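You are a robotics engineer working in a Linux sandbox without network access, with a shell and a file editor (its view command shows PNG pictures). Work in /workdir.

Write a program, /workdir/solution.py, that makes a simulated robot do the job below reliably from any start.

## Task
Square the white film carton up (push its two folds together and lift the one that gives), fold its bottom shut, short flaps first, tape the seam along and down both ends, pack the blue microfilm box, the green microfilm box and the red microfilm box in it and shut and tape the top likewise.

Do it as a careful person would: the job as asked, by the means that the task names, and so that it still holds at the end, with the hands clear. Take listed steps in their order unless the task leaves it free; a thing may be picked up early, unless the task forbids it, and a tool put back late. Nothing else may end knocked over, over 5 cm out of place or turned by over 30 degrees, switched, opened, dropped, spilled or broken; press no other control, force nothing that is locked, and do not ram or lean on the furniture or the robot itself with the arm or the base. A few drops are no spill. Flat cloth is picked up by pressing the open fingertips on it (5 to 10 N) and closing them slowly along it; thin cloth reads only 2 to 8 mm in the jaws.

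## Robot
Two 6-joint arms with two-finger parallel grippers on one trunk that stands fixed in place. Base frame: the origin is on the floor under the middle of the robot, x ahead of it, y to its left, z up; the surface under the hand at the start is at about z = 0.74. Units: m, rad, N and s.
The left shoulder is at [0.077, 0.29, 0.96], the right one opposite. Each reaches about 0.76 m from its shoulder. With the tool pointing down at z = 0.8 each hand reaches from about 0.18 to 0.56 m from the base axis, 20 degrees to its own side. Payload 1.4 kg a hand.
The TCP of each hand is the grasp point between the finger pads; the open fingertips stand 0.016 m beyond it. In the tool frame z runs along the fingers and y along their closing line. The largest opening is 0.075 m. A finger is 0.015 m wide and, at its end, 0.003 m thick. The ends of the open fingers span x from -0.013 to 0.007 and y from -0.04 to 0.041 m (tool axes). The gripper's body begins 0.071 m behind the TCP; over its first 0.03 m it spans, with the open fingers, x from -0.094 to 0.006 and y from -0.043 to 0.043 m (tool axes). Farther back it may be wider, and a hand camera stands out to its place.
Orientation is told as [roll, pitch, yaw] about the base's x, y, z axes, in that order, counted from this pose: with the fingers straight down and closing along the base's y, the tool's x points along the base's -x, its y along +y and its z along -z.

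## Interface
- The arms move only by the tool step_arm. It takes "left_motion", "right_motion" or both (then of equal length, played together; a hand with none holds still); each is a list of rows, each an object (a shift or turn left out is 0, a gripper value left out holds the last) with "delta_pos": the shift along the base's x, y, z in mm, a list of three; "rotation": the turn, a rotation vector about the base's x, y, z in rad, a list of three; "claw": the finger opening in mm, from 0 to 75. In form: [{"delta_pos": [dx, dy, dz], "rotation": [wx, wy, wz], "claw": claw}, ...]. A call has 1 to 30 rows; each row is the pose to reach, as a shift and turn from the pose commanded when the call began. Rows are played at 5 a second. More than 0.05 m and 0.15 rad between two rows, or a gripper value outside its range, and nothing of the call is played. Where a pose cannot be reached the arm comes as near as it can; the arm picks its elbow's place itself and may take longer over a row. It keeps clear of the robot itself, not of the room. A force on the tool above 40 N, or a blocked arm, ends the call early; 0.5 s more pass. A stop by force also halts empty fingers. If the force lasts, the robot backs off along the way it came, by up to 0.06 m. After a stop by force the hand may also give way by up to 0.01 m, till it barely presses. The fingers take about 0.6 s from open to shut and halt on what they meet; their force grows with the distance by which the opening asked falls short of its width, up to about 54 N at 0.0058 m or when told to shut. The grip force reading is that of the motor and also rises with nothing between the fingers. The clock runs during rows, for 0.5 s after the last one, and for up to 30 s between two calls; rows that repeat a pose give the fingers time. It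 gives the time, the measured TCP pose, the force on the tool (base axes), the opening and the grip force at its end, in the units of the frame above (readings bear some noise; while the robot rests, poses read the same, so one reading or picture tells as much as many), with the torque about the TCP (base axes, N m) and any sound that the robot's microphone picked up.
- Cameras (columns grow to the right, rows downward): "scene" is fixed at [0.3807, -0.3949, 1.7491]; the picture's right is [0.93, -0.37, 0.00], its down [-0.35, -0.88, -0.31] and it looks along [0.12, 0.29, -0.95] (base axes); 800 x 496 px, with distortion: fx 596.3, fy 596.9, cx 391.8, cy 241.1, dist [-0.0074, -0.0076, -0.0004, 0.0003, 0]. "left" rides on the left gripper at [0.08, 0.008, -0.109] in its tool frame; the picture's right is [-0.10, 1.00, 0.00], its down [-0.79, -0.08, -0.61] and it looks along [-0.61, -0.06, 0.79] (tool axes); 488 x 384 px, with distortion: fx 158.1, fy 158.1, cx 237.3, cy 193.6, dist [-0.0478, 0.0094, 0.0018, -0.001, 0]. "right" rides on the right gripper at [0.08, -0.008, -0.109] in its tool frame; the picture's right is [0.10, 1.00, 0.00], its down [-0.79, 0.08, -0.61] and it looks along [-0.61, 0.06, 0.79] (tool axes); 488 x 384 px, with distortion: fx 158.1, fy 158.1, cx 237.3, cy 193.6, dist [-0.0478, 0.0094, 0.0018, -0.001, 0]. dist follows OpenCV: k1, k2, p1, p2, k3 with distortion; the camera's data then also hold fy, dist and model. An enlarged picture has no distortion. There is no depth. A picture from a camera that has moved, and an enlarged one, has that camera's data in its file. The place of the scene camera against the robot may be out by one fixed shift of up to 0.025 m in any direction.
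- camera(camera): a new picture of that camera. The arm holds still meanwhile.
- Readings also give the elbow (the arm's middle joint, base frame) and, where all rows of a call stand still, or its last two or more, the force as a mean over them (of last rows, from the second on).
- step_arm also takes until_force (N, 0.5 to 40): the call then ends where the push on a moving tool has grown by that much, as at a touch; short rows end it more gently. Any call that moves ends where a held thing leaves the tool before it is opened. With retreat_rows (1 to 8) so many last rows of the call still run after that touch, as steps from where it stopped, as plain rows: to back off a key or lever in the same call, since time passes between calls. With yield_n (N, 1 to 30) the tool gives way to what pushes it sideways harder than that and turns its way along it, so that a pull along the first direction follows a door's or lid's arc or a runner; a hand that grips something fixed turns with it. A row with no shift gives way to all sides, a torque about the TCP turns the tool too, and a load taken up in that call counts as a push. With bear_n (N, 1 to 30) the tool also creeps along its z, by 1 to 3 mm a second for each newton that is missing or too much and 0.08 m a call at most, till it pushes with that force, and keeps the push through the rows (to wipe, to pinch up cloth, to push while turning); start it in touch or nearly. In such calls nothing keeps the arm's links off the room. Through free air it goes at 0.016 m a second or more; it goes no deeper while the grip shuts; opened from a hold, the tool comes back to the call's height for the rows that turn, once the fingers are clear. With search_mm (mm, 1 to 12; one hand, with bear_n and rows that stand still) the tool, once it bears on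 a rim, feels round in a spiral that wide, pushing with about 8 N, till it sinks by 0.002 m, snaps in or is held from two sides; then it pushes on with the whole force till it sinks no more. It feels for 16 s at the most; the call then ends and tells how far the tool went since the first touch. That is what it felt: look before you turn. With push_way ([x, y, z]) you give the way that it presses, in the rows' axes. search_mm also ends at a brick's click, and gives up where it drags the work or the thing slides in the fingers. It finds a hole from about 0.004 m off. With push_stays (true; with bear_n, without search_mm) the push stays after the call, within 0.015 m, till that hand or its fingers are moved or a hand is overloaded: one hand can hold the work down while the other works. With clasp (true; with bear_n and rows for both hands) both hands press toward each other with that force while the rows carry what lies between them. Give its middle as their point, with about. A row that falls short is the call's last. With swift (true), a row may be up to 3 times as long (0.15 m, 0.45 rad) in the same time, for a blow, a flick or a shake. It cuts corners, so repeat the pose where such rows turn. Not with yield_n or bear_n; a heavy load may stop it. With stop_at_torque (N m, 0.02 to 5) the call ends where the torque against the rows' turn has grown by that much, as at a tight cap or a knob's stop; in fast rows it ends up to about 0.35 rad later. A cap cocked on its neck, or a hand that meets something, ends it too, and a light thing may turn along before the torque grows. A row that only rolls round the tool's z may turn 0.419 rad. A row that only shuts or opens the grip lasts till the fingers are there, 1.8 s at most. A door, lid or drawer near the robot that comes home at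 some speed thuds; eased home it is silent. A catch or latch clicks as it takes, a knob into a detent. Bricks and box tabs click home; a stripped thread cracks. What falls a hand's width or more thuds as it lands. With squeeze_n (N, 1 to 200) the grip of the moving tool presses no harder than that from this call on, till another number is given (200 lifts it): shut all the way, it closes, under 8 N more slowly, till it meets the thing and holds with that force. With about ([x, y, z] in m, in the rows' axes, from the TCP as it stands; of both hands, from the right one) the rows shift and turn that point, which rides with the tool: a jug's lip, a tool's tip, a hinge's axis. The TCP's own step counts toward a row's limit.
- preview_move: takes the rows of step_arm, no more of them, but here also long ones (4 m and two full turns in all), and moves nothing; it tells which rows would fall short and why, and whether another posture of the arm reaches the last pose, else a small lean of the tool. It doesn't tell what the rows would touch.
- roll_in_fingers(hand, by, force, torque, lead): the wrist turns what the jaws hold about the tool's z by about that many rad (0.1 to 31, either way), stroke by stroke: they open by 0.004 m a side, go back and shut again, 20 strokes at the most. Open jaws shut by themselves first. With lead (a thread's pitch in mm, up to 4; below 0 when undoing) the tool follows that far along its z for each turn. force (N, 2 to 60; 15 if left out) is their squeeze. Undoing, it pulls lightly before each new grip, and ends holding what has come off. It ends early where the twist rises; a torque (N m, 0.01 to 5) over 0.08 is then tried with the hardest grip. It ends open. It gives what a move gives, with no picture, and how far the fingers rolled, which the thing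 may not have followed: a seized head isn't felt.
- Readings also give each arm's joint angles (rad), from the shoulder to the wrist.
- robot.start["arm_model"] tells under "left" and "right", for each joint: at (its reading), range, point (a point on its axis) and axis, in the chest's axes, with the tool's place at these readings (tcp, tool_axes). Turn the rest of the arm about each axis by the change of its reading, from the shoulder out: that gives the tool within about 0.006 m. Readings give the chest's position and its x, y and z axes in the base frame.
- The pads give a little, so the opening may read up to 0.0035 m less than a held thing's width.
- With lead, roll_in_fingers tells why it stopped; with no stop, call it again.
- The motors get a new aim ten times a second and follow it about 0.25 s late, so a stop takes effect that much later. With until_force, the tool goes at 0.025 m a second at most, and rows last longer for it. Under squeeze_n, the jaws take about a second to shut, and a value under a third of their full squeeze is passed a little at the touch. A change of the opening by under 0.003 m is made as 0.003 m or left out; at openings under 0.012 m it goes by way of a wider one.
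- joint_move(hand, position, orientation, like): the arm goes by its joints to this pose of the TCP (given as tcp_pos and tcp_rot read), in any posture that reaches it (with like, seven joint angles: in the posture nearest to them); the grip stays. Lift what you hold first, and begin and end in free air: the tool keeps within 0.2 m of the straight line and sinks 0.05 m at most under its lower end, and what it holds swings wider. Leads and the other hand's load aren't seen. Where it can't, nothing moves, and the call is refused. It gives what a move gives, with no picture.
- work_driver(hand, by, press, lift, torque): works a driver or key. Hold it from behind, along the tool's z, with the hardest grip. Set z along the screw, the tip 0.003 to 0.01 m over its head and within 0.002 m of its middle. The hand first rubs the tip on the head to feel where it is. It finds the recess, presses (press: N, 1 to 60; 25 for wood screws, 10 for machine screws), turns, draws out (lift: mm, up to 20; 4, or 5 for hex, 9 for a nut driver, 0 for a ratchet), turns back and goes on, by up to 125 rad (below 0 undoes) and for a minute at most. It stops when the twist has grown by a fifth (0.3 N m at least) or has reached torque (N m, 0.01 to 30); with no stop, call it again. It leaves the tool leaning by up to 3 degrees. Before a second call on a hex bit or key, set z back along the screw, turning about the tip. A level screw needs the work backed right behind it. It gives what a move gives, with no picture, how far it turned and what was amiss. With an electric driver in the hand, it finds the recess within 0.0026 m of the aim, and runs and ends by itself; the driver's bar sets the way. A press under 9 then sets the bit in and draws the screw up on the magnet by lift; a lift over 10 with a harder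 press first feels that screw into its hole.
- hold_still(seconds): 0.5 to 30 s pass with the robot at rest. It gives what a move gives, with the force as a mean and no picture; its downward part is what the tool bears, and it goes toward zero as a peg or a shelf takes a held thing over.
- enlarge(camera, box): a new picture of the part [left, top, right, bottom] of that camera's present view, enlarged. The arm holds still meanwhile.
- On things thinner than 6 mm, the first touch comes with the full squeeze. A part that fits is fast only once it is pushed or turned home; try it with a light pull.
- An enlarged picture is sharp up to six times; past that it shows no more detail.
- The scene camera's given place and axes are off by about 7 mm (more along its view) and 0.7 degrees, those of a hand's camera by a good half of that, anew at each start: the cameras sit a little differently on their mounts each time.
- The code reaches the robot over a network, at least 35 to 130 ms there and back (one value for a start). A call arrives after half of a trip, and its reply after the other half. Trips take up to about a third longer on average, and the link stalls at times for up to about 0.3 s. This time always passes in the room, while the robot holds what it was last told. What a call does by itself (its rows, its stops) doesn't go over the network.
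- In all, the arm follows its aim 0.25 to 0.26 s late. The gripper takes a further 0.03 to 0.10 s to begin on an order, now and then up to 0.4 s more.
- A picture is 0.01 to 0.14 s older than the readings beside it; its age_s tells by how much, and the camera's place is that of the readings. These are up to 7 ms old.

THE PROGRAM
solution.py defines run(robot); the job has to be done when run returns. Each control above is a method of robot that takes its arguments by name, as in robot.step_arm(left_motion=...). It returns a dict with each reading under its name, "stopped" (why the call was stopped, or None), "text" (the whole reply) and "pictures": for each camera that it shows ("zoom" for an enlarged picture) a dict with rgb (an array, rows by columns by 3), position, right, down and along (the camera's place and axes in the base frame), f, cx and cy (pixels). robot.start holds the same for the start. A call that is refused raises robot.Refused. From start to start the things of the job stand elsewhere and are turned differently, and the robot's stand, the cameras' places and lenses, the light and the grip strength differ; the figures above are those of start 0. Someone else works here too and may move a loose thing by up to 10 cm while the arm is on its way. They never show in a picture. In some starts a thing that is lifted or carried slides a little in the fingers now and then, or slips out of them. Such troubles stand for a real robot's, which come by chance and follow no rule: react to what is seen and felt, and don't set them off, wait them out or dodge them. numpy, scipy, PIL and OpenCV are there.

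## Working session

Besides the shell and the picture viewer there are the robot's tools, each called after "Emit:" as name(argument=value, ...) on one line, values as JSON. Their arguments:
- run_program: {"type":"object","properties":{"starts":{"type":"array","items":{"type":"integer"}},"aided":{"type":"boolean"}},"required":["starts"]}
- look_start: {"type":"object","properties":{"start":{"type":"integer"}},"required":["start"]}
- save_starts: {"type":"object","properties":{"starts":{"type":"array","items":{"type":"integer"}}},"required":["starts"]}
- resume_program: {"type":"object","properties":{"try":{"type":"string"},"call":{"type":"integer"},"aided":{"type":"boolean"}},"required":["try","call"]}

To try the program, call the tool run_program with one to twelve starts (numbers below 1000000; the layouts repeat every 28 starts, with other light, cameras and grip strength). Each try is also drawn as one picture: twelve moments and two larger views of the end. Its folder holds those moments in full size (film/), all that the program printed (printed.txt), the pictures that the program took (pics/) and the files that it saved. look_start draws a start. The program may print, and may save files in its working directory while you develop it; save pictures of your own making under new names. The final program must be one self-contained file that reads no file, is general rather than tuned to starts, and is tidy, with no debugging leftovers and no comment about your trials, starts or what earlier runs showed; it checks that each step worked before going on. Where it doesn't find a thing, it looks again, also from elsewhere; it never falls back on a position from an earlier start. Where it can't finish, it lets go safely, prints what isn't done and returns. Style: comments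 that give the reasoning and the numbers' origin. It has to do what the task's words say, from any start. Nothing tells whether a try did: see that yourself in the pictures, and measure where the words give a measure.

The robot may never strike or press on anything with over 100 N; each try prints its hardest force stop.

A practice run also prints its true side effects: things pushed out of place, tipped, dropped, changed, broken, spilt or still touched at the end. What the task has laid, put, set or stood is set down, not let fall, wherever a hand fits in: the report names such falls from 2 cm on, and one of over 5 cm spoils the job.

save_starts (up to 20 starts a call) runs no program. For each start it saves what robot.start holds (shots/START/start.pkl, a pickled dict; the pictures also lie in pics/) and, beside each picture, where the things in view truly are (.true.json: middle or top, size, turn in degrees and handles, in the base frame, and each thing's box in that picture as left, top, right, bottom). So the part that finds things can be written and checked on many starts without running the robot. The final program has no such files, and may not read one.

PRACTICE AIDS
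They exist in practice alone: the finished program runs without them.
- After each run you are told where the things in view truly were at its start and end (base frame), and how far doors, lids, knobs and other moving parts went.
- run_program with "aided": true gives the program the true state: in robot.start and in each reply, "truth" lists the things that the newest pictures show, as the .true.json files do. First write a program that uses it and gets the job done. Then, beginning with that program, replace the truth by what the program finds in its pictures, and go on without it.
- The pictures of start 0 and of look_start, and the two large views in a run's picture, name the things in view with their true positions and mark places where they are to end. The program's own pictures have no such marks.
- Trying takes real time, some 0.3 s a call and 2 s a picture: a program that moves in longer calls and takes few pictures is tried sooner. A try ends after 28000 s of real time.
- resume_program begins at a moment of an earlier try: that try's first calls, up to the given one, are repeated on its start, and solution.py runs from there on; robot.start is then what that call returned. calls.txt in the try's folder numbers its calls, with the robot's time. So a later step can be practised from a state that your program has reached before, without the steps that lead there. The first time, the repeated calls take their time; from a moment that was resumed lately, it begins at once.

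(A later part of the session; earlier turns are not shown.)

```bash
cd /workdir; cat p/20_hands.py p/30_things.py
```

```text
# ---------------------------------------------------------------- moving

ARM_GAP = 0.03                             # the robot refuses to bring its arms much nearer to each other
NO_BALLS = np.zeros((0, 4))


class Hands:
    """Both arms: what they were last told, where they are, and moves along lines or round obstacles."""

    def __init__(self, robot):
        self.robot = robot
        self.reply = robot.start
        self.arm = {h: Arm(robot.start, h) for h in HANDS}
        self.aim = {h: self.at(h) for h in HANDS}
        self.load = {h: NO_BALLS for h in HANDS}               # balls of what is carried, in the tool frame
        self.weight = {h: [] for h in HANDS}                   # and its weight as a load

    def obstacles(self):
        return {}

    def at(self, hand):
        turn = Rotation.from_euler("xyz", self.reply[hand + "_tcp_rot"]).as_matrix()
        return pose(self.reply[hand + "_tcp_pos"], turn @ DOWN)

    def joints(self, hand):
        return np.array(self.reply[hand + "_joint angles"])[JOINTS]

    def width(self, hand):
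        return self.reply[hand + "_width"]

    def shape(self, hand, opening=None):
        return np.vstack([gripper_balls(self.width(hand) if opening is None else opening), self.load[hand]])

    def carry(self, hand, grip=None, balls=NO_BALLS, weight=0.0, middle=(0, 0, 0)):
        """Note what a hand holds; grip is the tool's pose in the thing's frame."""
        back = np.eye(4) if grip is None else inv(grip)
        self.load[hand] = np.c_[app(back, balls[:, :3]), balls[:, 3]]
        self.weight[hand] = [(app(back, middle), -weight * EZ)]

    def pushing(self, hand, T, force=(0, 0, 0), at=TIP):
        """The aim with which the tool rests at T, bears what it carries and pushes with this force."""
        return self.arm[hand].against(T, self.weight[hand] + [(at, -np.asarray(force, float))])

    def wait(self, seconds):
        self.reply = self.robot.hold_still(seconds=seconds)

    def go(self, left=None, right=None, step=0.03, turn=0.1, claw=None, rest=0, **options):
        """Straight moves through one pose or a list of them for each hand, by step and turn a row, with
        `rest` still rows at the end. claw gives openings in m."""
        claw = claw or {}
        ways = {h: [self.aim[h]] + (T if isinstance(T, list) else [T])
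                for h, T in zip(HANDS, (left, right)) if T is not None}
        count = max([len(w) for w in ways.values()] + [2])
        ways.update({h: [self.aim[h]] * count for h in claw if h not in ways})
        rows = []
        for k in range(count - 1):
            n = max(1, math.ceil(max(max(np.divide(apart(w[k], w[k + 1]), (step, turn))) for w in ways.values())))
            rows += [{h: between(w[k], w[k + 1], (i + 1) / n) for h, w in ways.items()} for i in range(n)]
        rows += rows[-1:] * rest
        while rows:
            motion = {h + "_motion": [{"delta_pos": (1e3 * (row[h][:3, 3] - self.aim[h][:3, 3])).tolist(),
                                       "rotation": rotvec(row[h][:3, :3] @ self.aim[h][:3, :3].T).tolist(),
                                       **({"claw": 1e3 * claw[h]} if h in claw else {})} for row in rows[:30]]
                      for h in ways}
            self.reply = self.robot.step_arm(**motion, **options)
            why = self.reply["stopped"] or ("out of reach" if "out of reach" in self.reply["text"] else None)
            if why is None:
                self.aim.update(rows[:30][-1])
                rows = rows[30:]
                continue
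            # After a stop the robot counts on from where the tools are.
            self.aim.update({h: self.at(h) for h in ways})
            if "left the tool" not in why or any(len(self.load[h]) for h in ways):
                raise Failed("a move was cut short: " + why)
            # A flap sliding off an empty hand counts as a lost load, too; that move simply goes on.
            rows = rows[int(re.search(r"row (\d+)", why).group(1)) - 1:]
            rows = [{h: between(self.aim[h], rows[0][h], f) for h in ways} for f in (0.33, 0.67)] + rows

    def move(self, hand, poses, claw=None, **options):
        self.go(**{hand: poses}, claw=None if claw is None else {hand: claw}, **options)

    def jaws(self, hand, opening, **options):
        self.go(claw={hand: opening}, rest=2, **options)

    def relax(self, hand):
        """Stop pushing: aim at where the tool is."""
        self.move(hand, self.pushing(hand, self.at(hand)), step=0.01)

    def catch_up(self, ends):
        """Soft arms trail what friction holds back, so add what these hands still lack of their ends."""
        for _ in range(3):
            self.go(**{h: moved(self.aim[h], (T - self.at(h))[:3, 3] * [1, 1, 0]) for h, T in ends.items()},
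                    step=0.006, rest=2)

    def room(self, ignore=()):
        return Room({name: box for name, box in self.obstacles().items() if not name.startswith(tuple(ignore))})

    def clearance(self, hand, poses, shape, room, margin=0.06):
        """The least gap to the obstacles over these poses; -1 if one of them is out of reach."""
        joints = []
        for T in poses:
            joints.append(self.arm[hand].ik(T, margin))
            if joints[-1] is None:
                return -1.0
        return min(room.gaps(self.arm[hand].balls(q, shape)).min() for q in joints)

    def withdraw(self, hand, claw=None):
        self.travel(hand, pose([0.3, SIDE[hand] * 0.4, 1.0], rot(EY, -rad(15)) @ DOWN), claw)

    def travel(self, hand, goal, claw=None, ignore=(), margin=0.025, step=0.04):
        """Bring one hand to a pose, round the obstacles and the other arm."""
        arm, other = self.arm[hand], OTHER[hand]
        goal = self.pushing(hand, goal)
        start, end = arm.ik(self.aim[hand], -0.01), arm.ik(goal, 0.0)
        if end is None:
            raise Failed("a pose is out of the %s arm's reach" % hand)
        start = self.joints(hand) if start is None else start
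        room = self.room(ignore)
        shape = self.shape(hand) if claw is None else np.vstack([self.shape(hand), gripper_balls(claw)])
        fellow = self.arm[other].balls(self.joints(other), self.shape(other))[::2]

        def gaps(q):
            balls = arm.balls(q, shape)
            return np.append(room.gaps(balls), ball_gap(balls[::2], fellow) - ARM_GAP)

        # What is nearer than the margin at either end may be passed as near as that, but only near that end.
        ends = [(q, np.minimum(gaps(q), margin) - 0.003) for q in (start, end)]

        def free(q):
            need = np.min([least + 0.06 * np.abs(q - there).max() for there, least in ends], axis=0)
            return np.all(gaps(q) > np.minimum(need, margin - 0.003))

        way = find_way(start, end, free, np.maximum(arm.lo + 0.05, [-1.6, -1, 0.4, -2, 0, -3]), arm.hi - 0.05)
        if way is None:
            raise Failed("no free way for the %s arm" % hand)
        poses = []
        for a, b in zip(way, way[1:]):
            n = int(max(np.abs(b - a).max() / 0.09, apart(arm.fk(a), arm.fk(b))[0] / (0.8 * step))) + 1
            poses += [arm.fk(a + (b - a) * (i + 1) / n) for i in range(n)] + [arm.fk(b)]
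        self.move(hand, poses[:-1], claw, step=step + 0.008, turn=0.145)


# ---------------------------------------------------------------- the things of the job
# Sizes are those of the job's own things, measured once from enlarged pictures.

TABLE = 0.74
LONG, WIDE, CARD = 0.12, 0.085, 0.0035     # half length and width between the inner faces; thickness
WALL, END_WALL, FLAP = 0.058, 0.0545, 0.085    # half heights of the long and short walls; flap length
OPEN, SHUT = (0, 0, 0, 0), (90, 90, 90, 90)    # flap angles: near, left, far, right
BOX = np.array([0.049, 0.02, 0.049])       # half sizes of a microfilm box
COLOURS = ("blue", "green", "red")
FLAT = 2.0                                 # degrees between the walls of the flat carton
JAWS_OPEN = 0.072
STRADDLE = 0.038                           # the opening with which one hand holds both long flaps down


@dataclass
class Carton:
    """The carton at a place on the table: x away from the robot, y along its length to the left.
    Lying, the place is under its lower long wall and the upper flaps face the robot."""
    place: np.ndarray
    standing: bool = False
    square: float = 90.0                   # angle between a long and a short wall
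    upper: tuple = OPEN
    lower: tuple = OPEN

    def middle(self):
        """The frame in the middle of the tube, z toward the upper flaps."""
        if self.standing:
            return self.place @ pose(EZ * (WALL + (FLAP if self.lower == OPEN else CARD)))
        a = rad(self.square)
        return self.place @ pose([0, -WIDE * math.cos(a), WIDE * math.sin(a) + CARD], rot(EY, -np.pi / 2))

    def top(self):
        """The frame in the middle of the opening, at the height of the long flaps' creases."""
        return self.middle() @ pose(EZ * WALL)

    def plates(self):
        """Walls and flaps as boxes: a pose and half sizes each."""
        a, middle, plates = rad(self.square), self.middle(), {}
        across = WIDE * np.array([math.sin(a), -math.cos(a), 0])
        corners = [-across - LONG * EY, -across + LONG * EY, across + LONG * EY, across - LONG * EY]
        for i in range(4):
            p, q = corners[i], corners[(i + 1) % 4]
            along, half, height = unit(q - p), np.linalg.norm(q - p) / 2, (WALL, END_WALL)[i % 2]
            out = np.cross(EZ, along)
            plates["wall %d" % i] = (middle @ pose((p + q + out * CARD) / 2, axes(out, along)),
                                     [half, height, CARD / 2])
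            for end, angles in ((1, self.upper), (-1, self.lower)):
                c, s = math.cos(rad(angles[i])), math.sin(rad(angles[i]))
                way, face = end * EZ * c - out * s, out * c + end * EZ * s
                centre = (p + q + way * FLAP + face * CARD) / 2 + end * EZ * height
                plates["flap %d %d" % (i, end)] = (middle @ pose(centre, axes(face, along)),
                                                   [half, FLAP / 2, CARD / 2])
        return plates


# The tape gun's frame, as it lies: x from the handle to the roller, z up. The tape leaves toward +y.
ROLLER, ROLLER_R = np.array([0.141, -0.05, 0.0]), 0.0125
ROLL, ROLL_R = np.array([0.034, 0.0075, 0.0]), 0.055
HANDLE_Y, GUN_HALF = -0.017, np.array([0.154, 0.063, 0.029])
HANDLE = (pose([-0.092, HANDLE_Y, 0]), (0.0615, 0.011, 0.015))
GUN_BALLS = np.array([(x, HANDLE_Y, 0, 0.016) for x in np.linspace(-0.14, -0.03, 6)]
                     + [(*(ROLL + 0.03 * rot(EZ, a)[:, 0]), 0.029) for a in np.arange(8) * np.pi / 4]
                     + [(x, y, z, 0.0125) for x, y in ((0.141, -0.05), (0.137, -0.03), (0.11, -0.028))
                        for z in (-0.016, 0.016)])
BOX_BALLS = np.array([(x, 0, z, 0.02) for x in np.linspace(-0.032, 0.032, 3) for z in np.linspace(-0.029, 0.029, 3)])


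@dataclass(frozen=True)
class Kind:
    """What is needed to find, grip and carry a loose thing."""
    title: str
    hand: str
    lookouts: list                         # where that hand looks for it; None is the scene camera
    blocks: list                           # its shape as an obstacle
    balls: np.ndarray                      # and as a load
    width: float                           # in the jaws
    squeeze: float
    weight: float
    middle: tuple = (0, 0, 0)


KINDS = {colour: Kind(colour + " box", "left", [None, (0.36, 0.22, 1.0), (0.42, 0.04, 1.02), (0.4, 0.4, 1.0)],
                      [(np.eye(4), BOX)], BOX_BALLS, 0.04, 20, 1.5) for colour in COLOURS}
KINDS["gun"] = Kind("tape gun", "right", [(0.42, -0.5, 0.96), (0.32, -0.42, 1.0), (0.42, -0.6, 0.96), None],
                    [(pose([0.066, 0, 0]), (0.088, *GUN_HALF[1:])), HANDLE], GUN_BALLS, 0.022, 200, 4.3, (0.02, 0, 0))


def leaning(side, lean, pitch=0.0, turn=0.0):
    """Fingers down and closing along x, the wrist leaning toward the side's end (+1 left) and back toward
    the robot by pitch, all turned about the vertical. The camera is on the left. Angles in degrees."""
    down = [0, -side * math.sin(rad(lean)), -math.cos(rad(lean))]
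    return rot(EZ, rad(turn)) @ rot(EY, -rad(pitch)) @ axes(down, EY)


def on_flap(out, crease, angle, r):
    """A point on a flap's outer face, r from its crease, with the flap's direction and outward normal."""
    c, s = math.cos(rad(angle)), math.sin(rad(angle))
    way, face = EZ * c - out * s, out * c + EZ * s
    return crease + way * r + face * CARD, way, face


def creaser(side, angle):
    """Shut fingertips on the middle of a short flap. The left hand has its slanted side toward the flap,
    so it must lean farther to stay clear of it."""
    out = side * EY
    point, _, face = on_flap(out, out * LONG - EZ * CARD, angle, 0.06)
    lean = np.interp(angle, [0, 105], [58, 34] if side > 0 else [35, 20])
    return tip_pose(point + 0.0015 * face, leaning(side, lean, 15 if side > 0 else 25))


def presser(height):
    """The right gripper with its slanted side level, which is long enough to lie on both short flaps."""
    z = rot(EZ, rad(2)) @ rot(EX, -rad(49.5)) @ EY
    return tip_pose([-0.034, 0.066, height], axes(z, EZ), (-0.006, 0, 0.016))


def flap_grip(flip, pitch):
    """The left jaws from above on the middle of the left short flap, the wrist back toward the robot."""
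    return pose([0, LONG + CARD / 2, FLAP - 0.02], rot(EY, -rad(pitch)) @ axes(-EZ, flip * EX))


def long_grip(side, angle):
    """The left jaws round the left edge of the far (+1) or near long flap. They point nearly along its
    crease, so that folding it is mostly a roll of the wrist."""
    point, way, face = on_flap(side * EX, side * EX * WIDE, angle, 0.052)
    slant = rad(70 if side > 0 else 80)
    return pose(point - face * CARD / 2 + EY * 0.103, axes(-way * math.cos(slant) - EY * math.sin(slant), -way))


def anchor(angle, lift=0.0):
    """The right fingertips on the far flap."""
    point, _, face = on_flap(EX, EX * WIDE, angle, 0.045)
    return tip_pose(point + face * lift - EY * 0.06, leaning(-1, 18, 18))


def holder(angle, lift=0.0):
    """The left hand, open by STRADDLE, with its near fingertip on the near flap. When that is shut, the
    other fingertip is on the far flap."""
    point, _, face = on_flap(-EX, -EX * WIDE, angle, WIDE - 0.018)
    R = leaning(1, 36, np.interp(angle, [0, 90], [15, 0]), 22)
    return tip_pose(point + face * lift + EY * 0.078, R, TIP - np.sign(R[0, 1]) * EY * (STRADDLE / 2 + 0.001))


def steadier(lift=0.0):
    """The shut left fingertips on the lid, turned so that the left arm passes above the right one."""
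    return tip_pose([-0.045, 0.06, CARD + lift], leaning(1, 11, 25) @ rot(EZ, -np.pi / 2))


def clasp(side):
    """A shut hand's tips at the origin, on an end wall. They only bite within 30 degrees of its normal;
    within that, slant and pitch are those that leave each wrist the most room."""
    slant, pitch = np.radians((66, 30) if side > 0 else (65, 40))
    z = rot(EY, pitch) @ [math.cos(slant), -side * math.sin(slant), 0]
    return tip_pose(np.zeros(3), axes(z, -side * EY), (0.005, 0, 0.016))


def gun_grip(flip, x, lean=0):
    """The tool in the gun's frame, from above on the handle; flip 1 has the camera toward the roller.
    With a lean the wrist stays back toward the handle's end."""
    return backed(pose([x, HANDLE_Y, 0], rot(EY, -rad(lean)) @ axes(-EZ, flip * EX)), -0.008)


def box_grip(flip, x=0.0, lean=0, tilt=0, depth=0.014):
    """The tool in a box's frame (x along it, z up), on its two large faces and depth below its top."""
    return pose([x, 0, BOX[2] - depth], rot(EX, rad(tilt)) @ rot(EY, -rad(lean)) @ axes(-EZ, flip * EX))


def gun_at(y, z, lean):
    """The gun's pose with its roller over the seam, the handle leaning to the left by lean degrees."""
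    return tip_pose([0, y, z], axes(-EX, -rot(EX, -rad(lean)) @ EZ), ROLLER)
```

```bash
cd /workdir; cat p/60_job.py
```

```text
# ---------------------------------------------------------------- the job

BENCH_Y = -0.16         # the carton is worked on here, where the right hand can lead the gun round both ends
ROLL_YAW = -4           # degrees; turned so, it is clasped with both wrists well within their range
PACK_Y = 0.09           # and packed here, where the left hand reaches straight down into all of it
SLOTS = (-0.062, 0, 0.062)     # along the carton: room for a finger between boxes, and for the gripper at the ends
CLEAR_Y = 0.262         # clasping the carton, the left wrist comes down as far out as BENCH_Y + 0.4


class Job(Carrier):
    def __init__(self, robot):
        super().__init__(robot)
        self.gun_home = None
        self.packed = []

    def lying_place(self):
        """Lying, the carton is 0.286 m long; that fits between the table's edge and the leaflet."""
        return flat_pose(max(0.44, self.front + 0.16), BENCH_Y, rad(ROLL_YAW), TABLE)

    def standing_place(self, yaw=3):
        """A turn of 3 degrees keeps both arms away from their joints' stops while folding and taping."""
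        return flat_pose(max(0.43, self.front + 0.1), BENCH_Y, rad(yaw), TABLE)

    def packing_place(self):
        return flat_pose(max(0.39, self.front + 0.1), PACK_Y, 0, TABLE)

    def gun_places(self):
        """Out of the right arm's way, and turned so that it can be taken for taping."""
        room = self.room(["gun", "table", "stand"])
        places = [flat_pose(max(0.36, self.front + 0.06), y, rad(yaw), TABLE + GUN_HALF[2])
                  for y in (-0.66, -0.64, -0.62) for yaw in (35, 50)]
        return [T for T in places if self.free_at("gun", T, room, 0.015)]

    def survey(self):
        self.calibrate()
        view = self.view()
        self.read_table(view)
        seen = {colour: spot(view, colour) for colour in COLOURS}
        self.loose = {colour: T for colour, T in seen.items() if T is not None}
        self.find_carton()
        for name in KINDS:
            if name not in self.loose:
                self.find(name)

    def park_gun(self):
        def remember():
            if self.gun_home is None:
                self.gun_home = self.held["right"][2]

        self.shift("gun", GUN_GRIPS, self.gun_places(), remember)

    def park_boxes(self):
        """Stand the boxes where they leave room for the work, and can be taken from straight above."""
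        carton = Carton(self.packing_place(), True, lower=SHUT)

        def parked(colour, T):
            later = Room({**{name: box for name, box in self.obstacles().items()
                             if not name.startswith((colour, "carton"))}, **carton.plates()})
            corners = block(T, BOX)
            return (corners[:, 1].min() > CLEAR_Y and corners[:, 1].max() < self.left_edge + 0.01
                    and any(self.fits(colour, T, grip, later) for grip in PACKING_GRIPS))

        for _ in range(6):
            waiting = [c for c in COLOURS if c not in self.packed and not parked(c, self.loose[c])]
            if not waiting:
                return
            plans = []
            for colour in waiting:
                room = self.room([colour, "table", "stand"])
                places = [flat_pose(x, y, rad(yaw), TABLE + BOX[2]) for y in (0.35, 0.33, 0.4, 0.45)
                          for x in np.arange(max(self.front + 0.04, 0.3), 0.58, 0.02) for yaw in (90, 270)]
                places = [T for T in places if self.free_at(colour, T, room, 0.034) and parked(colour, T)]
                for rank, least in enumerate((0.012, 0.003)):
                    plan = self.plan_shift(colour, self.loose[colour], BOX_GRIPS, places, self.room([colour]), least)
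                    if plan:
                        plans.append((rank, -self.loose[colour][1, 3], colour, places))
                        break
            if not plans:
                raise Failed("no grip reaches the %s box" % waiting[0])
            self.shift(min(plans)[2], BOX_GRIPS, min(plans)[3])
        raise Failed("the boxes are still in the way")

    def drag(self):
        """Slide the flat carton to the bench under a fingertip of each hand."""
        goal = self.lying_place()
        for _ in range(4):
            self.look()
            start = self.carton.place
            shift, turn = apart(start, goal)
            if shift < 0.022 and turn < rad(6):
                return

            def tips(place, height, force=0.0):
                poses = []
                for hand, y in zip(HANDS, (0.07, -0.2)):
                    point = app(place, [-0.03, y, height])
                    out = (point - self.arm[hand].point[0]) * [1, 1, 0]
                    lean = np.interp(np.linalg.norm(out), [0.4, 0.56], [0, rad(22)])
                    R = axes(unit(out) * math.sin(lean) - EZ * math.cos(lean), -out)
                    poses.append(self.pushing(hand, tip_pose(point, R), -force * EZ))
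                return poses

            for hand, T in zip(HANDS, tips(start, 0.05)):
                self.travel(hand, T, 0.0)
            self.check_carton()
            self.go(*tips(start, 0.012), step=0.01)
            self.go(*tips(start, 0.004, 5), step=0.004, rest=2)
            ends = {h: goal @ inv(start) @ self.at(h) for h in HANDS}
            way = [tips(between(start, goal, f), 0.004, 5) for f in np.linspace(0.1, 1, 10)]
            self.go(*map(list, zip(*way)), step=0.012, rest=2)
            self.catch_up(ends)
            self.carton.place = goal
            self.go(*[raised(self.at(h), 0.04) for h in HANDS], step=0.01)
        raise Failed("the flat carton does not follow the fingers")

    def look(self, *shapes):
        self.check_boxes(self.find_carton(*shapes))

    def square(self):
        """The left fingertip holds the lower layer by the ledge where its long flap sticks out, 4 mm
        beyond the short flap above. The right one pushes the right fold toward the left one and, as it
        gives, lifts it along its arc. A crease only keeps 90 degrees after a bend to 135 held for 25 s."""
        place = self.carton.place

        def left(x, z):
            return place @ tip_pose([x, 0, z], leaning(1, 0, 29))

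        def right(point, angle=0):
            tilt = np.interp(angle, [0, 50, 90, 170], [0.25, 0.6, 0.7, 0.4])
            return place @ tip_pose(point, rot(EX, tilt) @ rot(EY, -0.4) @ DOWN, (0, 0.003, 0.016))

        def arc(angle, r=0.155):
            way = rot(EX, -rad(angle))
            return right([0, -LONG, 0.003] + way @ [0, -r, -np.interp(angle, [0, 20], [-low, 0.004])], angle)

        self.travel("left", left(-0.11, 0.04), 0.0)
        self.travel("right", right([0, -0.303, 0.04]), 0.0)
        self.check_carton()
        # The fingertips are not quite where they are read, so both feel for their level first.
        self.go(left(-0.11, 0.022), right([0, -0.303, 0.014]), step=0.01)
        self.go(left(-0.11, 0), right([0, -0.303, -0.008]), step=0.004, rest=1)
        top = app(self.at("left"), TIP)[2] - TABLE
        low = app(self.at("right"), (0, 0.003, 0.016))[2] - TABLE
        log("    levels", top - 0.0112, low)  #D
        self.move("left", [left(-0.11, top + 0.01), left(-0.165, top + 0.01), left(-0.165, top - 0.004)], step=0.01)
        self.move("left", left(-0.134, top - 0.004), step=0.004)
        self.go(left(-0.132, top - 0.02), right([0, -0.303, low + 0.002]), step=0.004)
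        self.move("right", [arc(angle) for angle in (*range(0, 20, 2), *range(20, 136, 5))], step=0.01)
        self.wait(25)
        self.move("right", [arc(angle) for angle in range(130, 74, -5)] + [arc(65, 0.2)])
        self.move("left", [left(-0.15, top + 0.03), left(-0.19, top + 0.06)], step=0.015)
        self.carton.square = 90.0
        self.look(*[replace(self.carton, square=angle) for angle in (90, 80, 100, 65, 45, 25, FLAT)])
        if abs(self.carton.square - 90) > 10:
            raise Failed("the carton has not stayed square")

    def roll(self, goal):
        """Turn the carton by a quarter, top away from the robot, and set it down at goal. It hangs between
        two fingertips on its end walls. They are set off its centre of mass so that it swings most of
        the way round when lifted; lowering it about its far edge does the rest."""
        carton = self.carton
        if carton.standing:
            pivot, edge, near = np.array([-0.055, 0, 0.125]), WIDE + CARD, WALL + FLAP
            after = Carton(goal, upper=carton.lower, lower=carton.upper)
        else:
            pivot, edge, near = np.array([-0.042, 0, 0.082]), WALL + (FLAP if carton.lower == OPEN else CARD), WIDE + CARD
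            after = replace(carton, place=goal, standing=True, square=90.0)

        def tips(axle, back=0.0, press=0.0, lift=0.0):
            return [self.pushing(h, axle @ pose(SIDE[h] * (span / 2 + back) * EY) @ clasp(SIDE[h]),
                                 lift * EZ - SIDE[h] * press * axle[:3, 1]) for h in HANDS]

        def carry(axles, step):
            self.go(*map(list, zip(*[tips(axle, 0, 7, 0.6) for axle in axles])), step=step, rest=2)

        span = 2 * (LONG + CARD)
        # A tube that isn't quite square leans sideways.
        foot = flat_pose(*carton.middle()[:2, 3], yaw_of(carton.place), TABLE)
        axle = foot @ pose(pivot)
        for hand, T in zip(HANDS, tips(axle, 0.028)):
            self.travel(hand, T, 0.0, margin=0.018)
        self.check_carton()
        self.go(*tips(axle), step=0.01)
        # The fingertips are not quite where they are read, so they close in till the carton stops them.
        for _ in range(5):
            self.go(*tips(axle, 0, 7), step=0.005, rest=2)
            left, right = (app(inv(axle) @ self.at(h) @ inv(clasp(SIDE[h])), np.zeros(3)) for h in HANDS)
            span, before = left[1] - right[1], span
            log("    span", span, left, right, self.reply["left_ft_force"], self.reply["right_ft_force"])  #D
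            if span > before - 0.002:
                break
        if abs(span - 2 * (LONG + CARD)) > 0.022:
            raise Failed("the fingertips have not met the carton's end walls")
        arm = np.array([pivot[0] - edge, 0, pivot[2]])
        arc = [goal @ pose(rot(EY, rad(angle)) @ arm - near * EX) for angle in np.linspace(76, 90, 4)]
        height = np.linalg.norm(arm) + 0.016
        carry([pose(app(foot, [pivot[0] + 0.04, 0, height]), goal[:3, :3])], 0.008)
        carry([moved(arc[0], [-0.01, 0, TABLE + height - arc[0][2, 3]])], 0.012)
        self.wait(1)
        carry(arc, 0.008)
        self.go(*tips(arc[-1], 0.004), step=0.006)
        self.go(*tips(arc[-1], 0.03), step=0.015)
        self.carton = after
        self.look(after, replace(carton, place=goal))
        if self.carton.standing != after.standing:
            raise Failed("the carton has not turned over")

    def slide(self, goal):
        """Draw the standing carton to goal by its left short flap."""
        for slack in (1, 1, 1.5, 2):
            start, top = self.carton.place, self.carton.top()
            shift, turn = apart(start, goal)
            if shift < 0.014 * slack and turn < rad(2.5) * slack:
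                return
            # The flap bends by about 5 mm before the carton follows.
            change = moved(goal, np.clip(goal[1, 3] - start[1, 3], -0.005, 0.005) * EY) @ inv(start)
            room = self.room(["carton"])
            grips = [top @ flap_grip(flip, pitch) for pitch in (0, 15, 30, 45) for flip in (1, -1)]
            grips = [T for T in grips if self.clearance("left", [T, backed(T, 0.06), change @ T, backed(change @ T, 0.06)],
                                                        gripper_balls(0.04), room, 0.12) > 0.01]
            if not grips:
                raise Failed("the carton is out of the left hand's reach")
            self.travel("left", backed(grips[0], 0.06), 0.04)
            self.check_carton()
            self.move("left", grips[0], step=0.012)
            self.grip_flap("left")
            end = change @ self.at("left")
            self.move("left", change @ grips[0], step=0.012, turn=0.04, rest=2)
            self.catch_up({"left": end})
            self.relax("left")
            self.jaws("left", 0.03)
            self.move("left", backed(self.aim["left"], 0.06), step=0.02)
            self.carton.place = goal
            self.look()
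        raise Failed("the carton does not follow the hand")

    def grip_flap(self, hand):
        self.jaws(hand, 0.0, squeeze_n=30)
        self.wait(0.5)
        log("    flap", self.width(hand))  #D

    def crease(self, most):
        """Fold both short flaps in at once, so that the pushes cancel. Held down for a while, they spring
        back only halfway."""
        top = self.carton.top()

        def tips(*angles):
            return [[top @ creaser(SIDE[h], angle) for angle in angles] for h in HANDS]

        for hand, (T,) in zip(HANDS, tips(-25)):
            self.travel(hand, T, 0.0, margin=0.018)
        self.check_carton()
        self.go(*tips(*np.linspace(-15, most, 13)))
        self.wait(12)
        self.go(*tips(*np.linspace(most, 45, 7)))
        self.go(*[raised(T, 0.05) for T, in tips(40)])
        self.carton.upper = (0, 52, 0, 52)

    def close(self):
        """Shut the upper flaps, the short ones first. The left hand stays on them till they are taped."""
        self.crease(108 if self.carton.lower == OPEN else 100)        # with boxes inside they go no deeper
        self.look()
        top = self.carton.top()
        self.travel("left", top @ backed(long_grip(1, 0), 0.06), 0.03, margin=0.018)
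        self.travel("right", top @ presser(0.08), 0.0, margin=0.015)
        self.check_carton()
        self.move("right", top @ presser(-0.004), step=0.01, rest=1)
        self.move("left", top @ long_grip(1, 0), step=0.01)
        self.grip_flap("left")
        # From about 40 degrees on, the far flap itself keeps the short ones down.
        self.move("left", [top @ long_grip(1, angle) for angle in range(5, 46, 5)])
        self.move("right", top @ presser(0.09), step=0.02)
        self.move("left", [top @ long_grip(1, angle) for angle in range(50, 71, 5)])
        self.carton.upper = (0, 90, 68, 90)
        self.travel("right", top @ anchor(68, 0.025), margin=0.012)
        self.move("right", self.pushing("right", top @ anchor(68), -3 * EZ), step=0.008)
        self.jaws("left", 0.014)
        self.move("left", raised(top @ backed(long_grip(1, 68), 0.06), 0.004), step=0.012)
        self.move("right", [self.pushing("right", top @ anchor(angle), -force * EZ)
                            for angle, force in ((75, 6), (82, 8), (90, 14))], step=0.006, rest=2)
        self.carton.upper = (0, 90, 90, 90)
        log("    anchor", app(inv(top) @ self.at("right"), TIP))  #D
        # A fingertip can't fold a fresh long flap: it would shove the carton round instead.
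        self.travel("left", top @ backed(long_grip(-1, 0), 0.06), 0.03, margin=0.012)
        self.move("left", top @ long_grip(-1, 0), step=0.01)
        self.grip_flap("left")
        self.move("left", [top @ long_grip(-1, angle) for angle in range(5, 76, 5)])
        self.wait(6)
        self.view()  #D
        self.move("left", [top @ long_grip(-1, angle) for angle in range(70, 44, -5)])
        self.jaws("left", 0.016)
        self.move("left", top @ backed(long_grip(-1, 45), 0.06), step=0.012)
        self.carton.upper = (42, 90, 90, 90)
        self.view()  #D
        self.travel("left", raised(top @ holder(25), 0.03), STRADDLE, margin=0.012)
        self.move("left", top @ holder(25), step=0.012)
        self.move("left", [self.pushing("left", top @ holder(angle), -top[:3, :3] @ on_flap(-EX, 0, angle, 0)[2] * force)
                           for angle, force in [(a, 2) for a in range(36, 90, 6)] + [(90, 8), (90, 16)]], step=0.008, rest=2)
        self.carton.upper = SHUT
        log("    holder", app(inv(top) @ self.at("left"), TIP))  #D
        self.move("right", raised(top @ anchor(90), 0.05), step=0.01)
        self.find_carton(hands=["right"])
        log("    holder", app(inv(self.carton.top()) @ self.at("left"), TIP))  #D

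    def tape(self):
        """Lead the gun's roller up the right end wall, along the seam and down the left end wall."""
        self.take("gun", lambda T: TAPING_GRIP)
        _, grip, park = self.held["right"]
        top = self.carton.top()
        roller = app(inv(grip), ROLLER)
        offset = np.zeros(3)               # where the roller is read, less where it truly is

        def aim(y, z, lean, along=0.0, down=0.0):
            return self.pushing("right", top @ moved(gun_at(y, z, lean), offset) @ grip,
                                top[:3, :3] @ [0, along, -down], roller)

        def lead(*points, step=0.006):
            self.move("right", [aim(*point) for point in points], step=step, turn=0.05, rest=1)

        def press(*point):
            """The roller is far out from the wrist, so its true place is found by pressing it on."""
            axis = 1 if point[3] else 2
            for _ in range(2):
                lead(point)
                offset[axis] = app(inv(top) @ self.at("right"), roller)[axis] - point[axis - 1]
                log("    offset", offset, self.reply["right_ft_force"])  #D
            lead(point)

        wall, lid = LONG + CARD + ROLLER_R, CARD + ROLLER_R
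        self.travel("right", top @ gun_at(-wall - 0.045, -0.055, -25) @ grip, margin=0.02, step=0.03)
        self.wait(0.5)  #D
        self.view(), self.robot.camera(camera="right"), self.robot.camera(camera="left"), self.robot.dev_gun(top @ gun_at(-wall - 0.045, -0.055, -25), top)  #D
        lead((-wall - 0.01, -0.055, -25))
        press(-wall, -0.055, -25, 5.5, 0)
        lead((-wall, 0, -20, 5.5), (-wall + 0.002, lid, -10, 3), (-LONG, lid + 0.003, 5))
        press(-0.105, lid, 15, 0, 5)
        lead((-0.05, lid, 15, 0, 5))
        self.view()  #D
        # The tape now holds the flaps, and the left hand gets out of the way.
        self.move("left", [top @ holder(90), top @ holder(90, 0.04)], step=0.01)
        self.withdraw("left", 0.0)
        lead((0.08, lid, 15, 0, 5), (0.108, lid, 45, 0, 5), (0.112, lid, 80, 0, 4), (0.113, lid, 88, 0, 4))
        self.view()  #D
        # The carton would slide away from the roller on its end wall, so the left hand comes back on the lid.
        self.travel("left", top @ steadier(0.03), margin=0.018)
        self.move("left", [top @ steadier(), self.pushing("left", top @ steadier(), -13 * EZ)], step=0.006, rest=1)
        lead((LONG + 0.006, lid, 88, 0, 1), (wall, 0.003, 90, -1))
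        press(wall, -0.012, 95, -5.5, 0)
        # Tipped back, the gun brings its blade to the tape, which parts as the gun is drawn away.
        lead((wall, -0.055, 95, -5.5), (wall, -0.055, 80, -4), (wall + 0.004, -0.055, 68, -4), (wall + 0.035, -0.055, 70))
        lead((wall + 0.065, -0.045, 72), step=0.012)
        self.move("left", [top @ steadier(), top @ steadier(0.04)], step=0.01)
        self.withdraw("left")
        self.set_down("right", park)
        self.look()

    def pack(self):
        """Stand the boxes side by side across the carton. High up the arm only reaches with a leaning
        hand, and only the carton's left end; so each box goes in there and straightens on the way down."""
        for colour, y in zip(COLOURS, SLOTS):
            if colour in self.packed:
                continue

            def choose(T):
                room = self.room([colour])
                return max(PACKING_GRIPS, key=lambda grip: self.fits(colour, T, grip, room))

            def over(y, height):
                T = self.carton.place @ flat_pose(-0.016, y, np.pi * (grip[0, 0] > 0), 2 * CARD + BOX[2]) @ grip
                lean = np.interp(height, [0.02, 0.22], [0, rad(28)])
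                return pose(T[:3, 3] + EZ * height, rot(self.carton.place[:3, 1], -lean) @ T[:3, :3])

            self.take(colour, choose)
            grip = self.held["left"][1]
            self.travel("left", over(SLOTS[-1], 0.225), margin=0.016, step=0.03)
            self.check_carton()
            self.check_grip("left")
            way = [over(SLOTS[-1], height) for height in np.linspace(0.205, 0.025, 10)] + [over(y, 0.02)]
            self.move("left", [self.pushing("left", T) for T in way], step=0.012)
            self.move("left", self.pushing("left", over(y, -0.002)), step=0.006, rest=2)
            log("    in", app(inv(over(y, 0)), self.at("left")[:3, 3]), self.reply["left_ft_force"])  #D
            self.release("left")
            self.jaws("left", 0.052)
            self.packed.append(colour)
            self.move("left", [over(y, 0.045), over(SLOTS[-1], 0.06), over(SLOTS[-1], 0.15)], step=0.02)
            self.robot.camera(camera="left")  #D

    def return_gun(self):
        self.shift("gun", GUN_GRIPS, [self.gun_home])
        for hand in HANDS:
            self.withdraw(hand)
        self.view()  #D

    def steps(self):
        return [("finding the things", self.survey),
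                ("moving the tape gun aside", self.park_gun),
                ("moving the boxes aside", self.park_boxes),
                ("pulling the flat carton into reach", self.drag),
                ("squaring the carton", self.square),
                ("standing it bottom up", lambda: self.roll(self.standing_place(ROLL_YAW))),
                ("lining it up", lambda: self.slide(self.standing_place())),
                ("folding the bottom shut", self.close),
                ("taping the bottom", self.tape),
                ("laying it on its side", lambda: self.roll(self.lying_place())),
                ("standing it upright", lambda: self.roll(self.standing_place(ROLL_YAW))),
                ("drawing it to the boxes", lambda: self.slide(self.packing_place())),
                ("packing the boxes", self.pack),
                ("drawing it back", lambda: self.slide(self.standing_place())),
                ("folding the top shut", self.close),
                ("taping the top", self.tape),
                ("putting the tape gun back", self.return_gun)]
```

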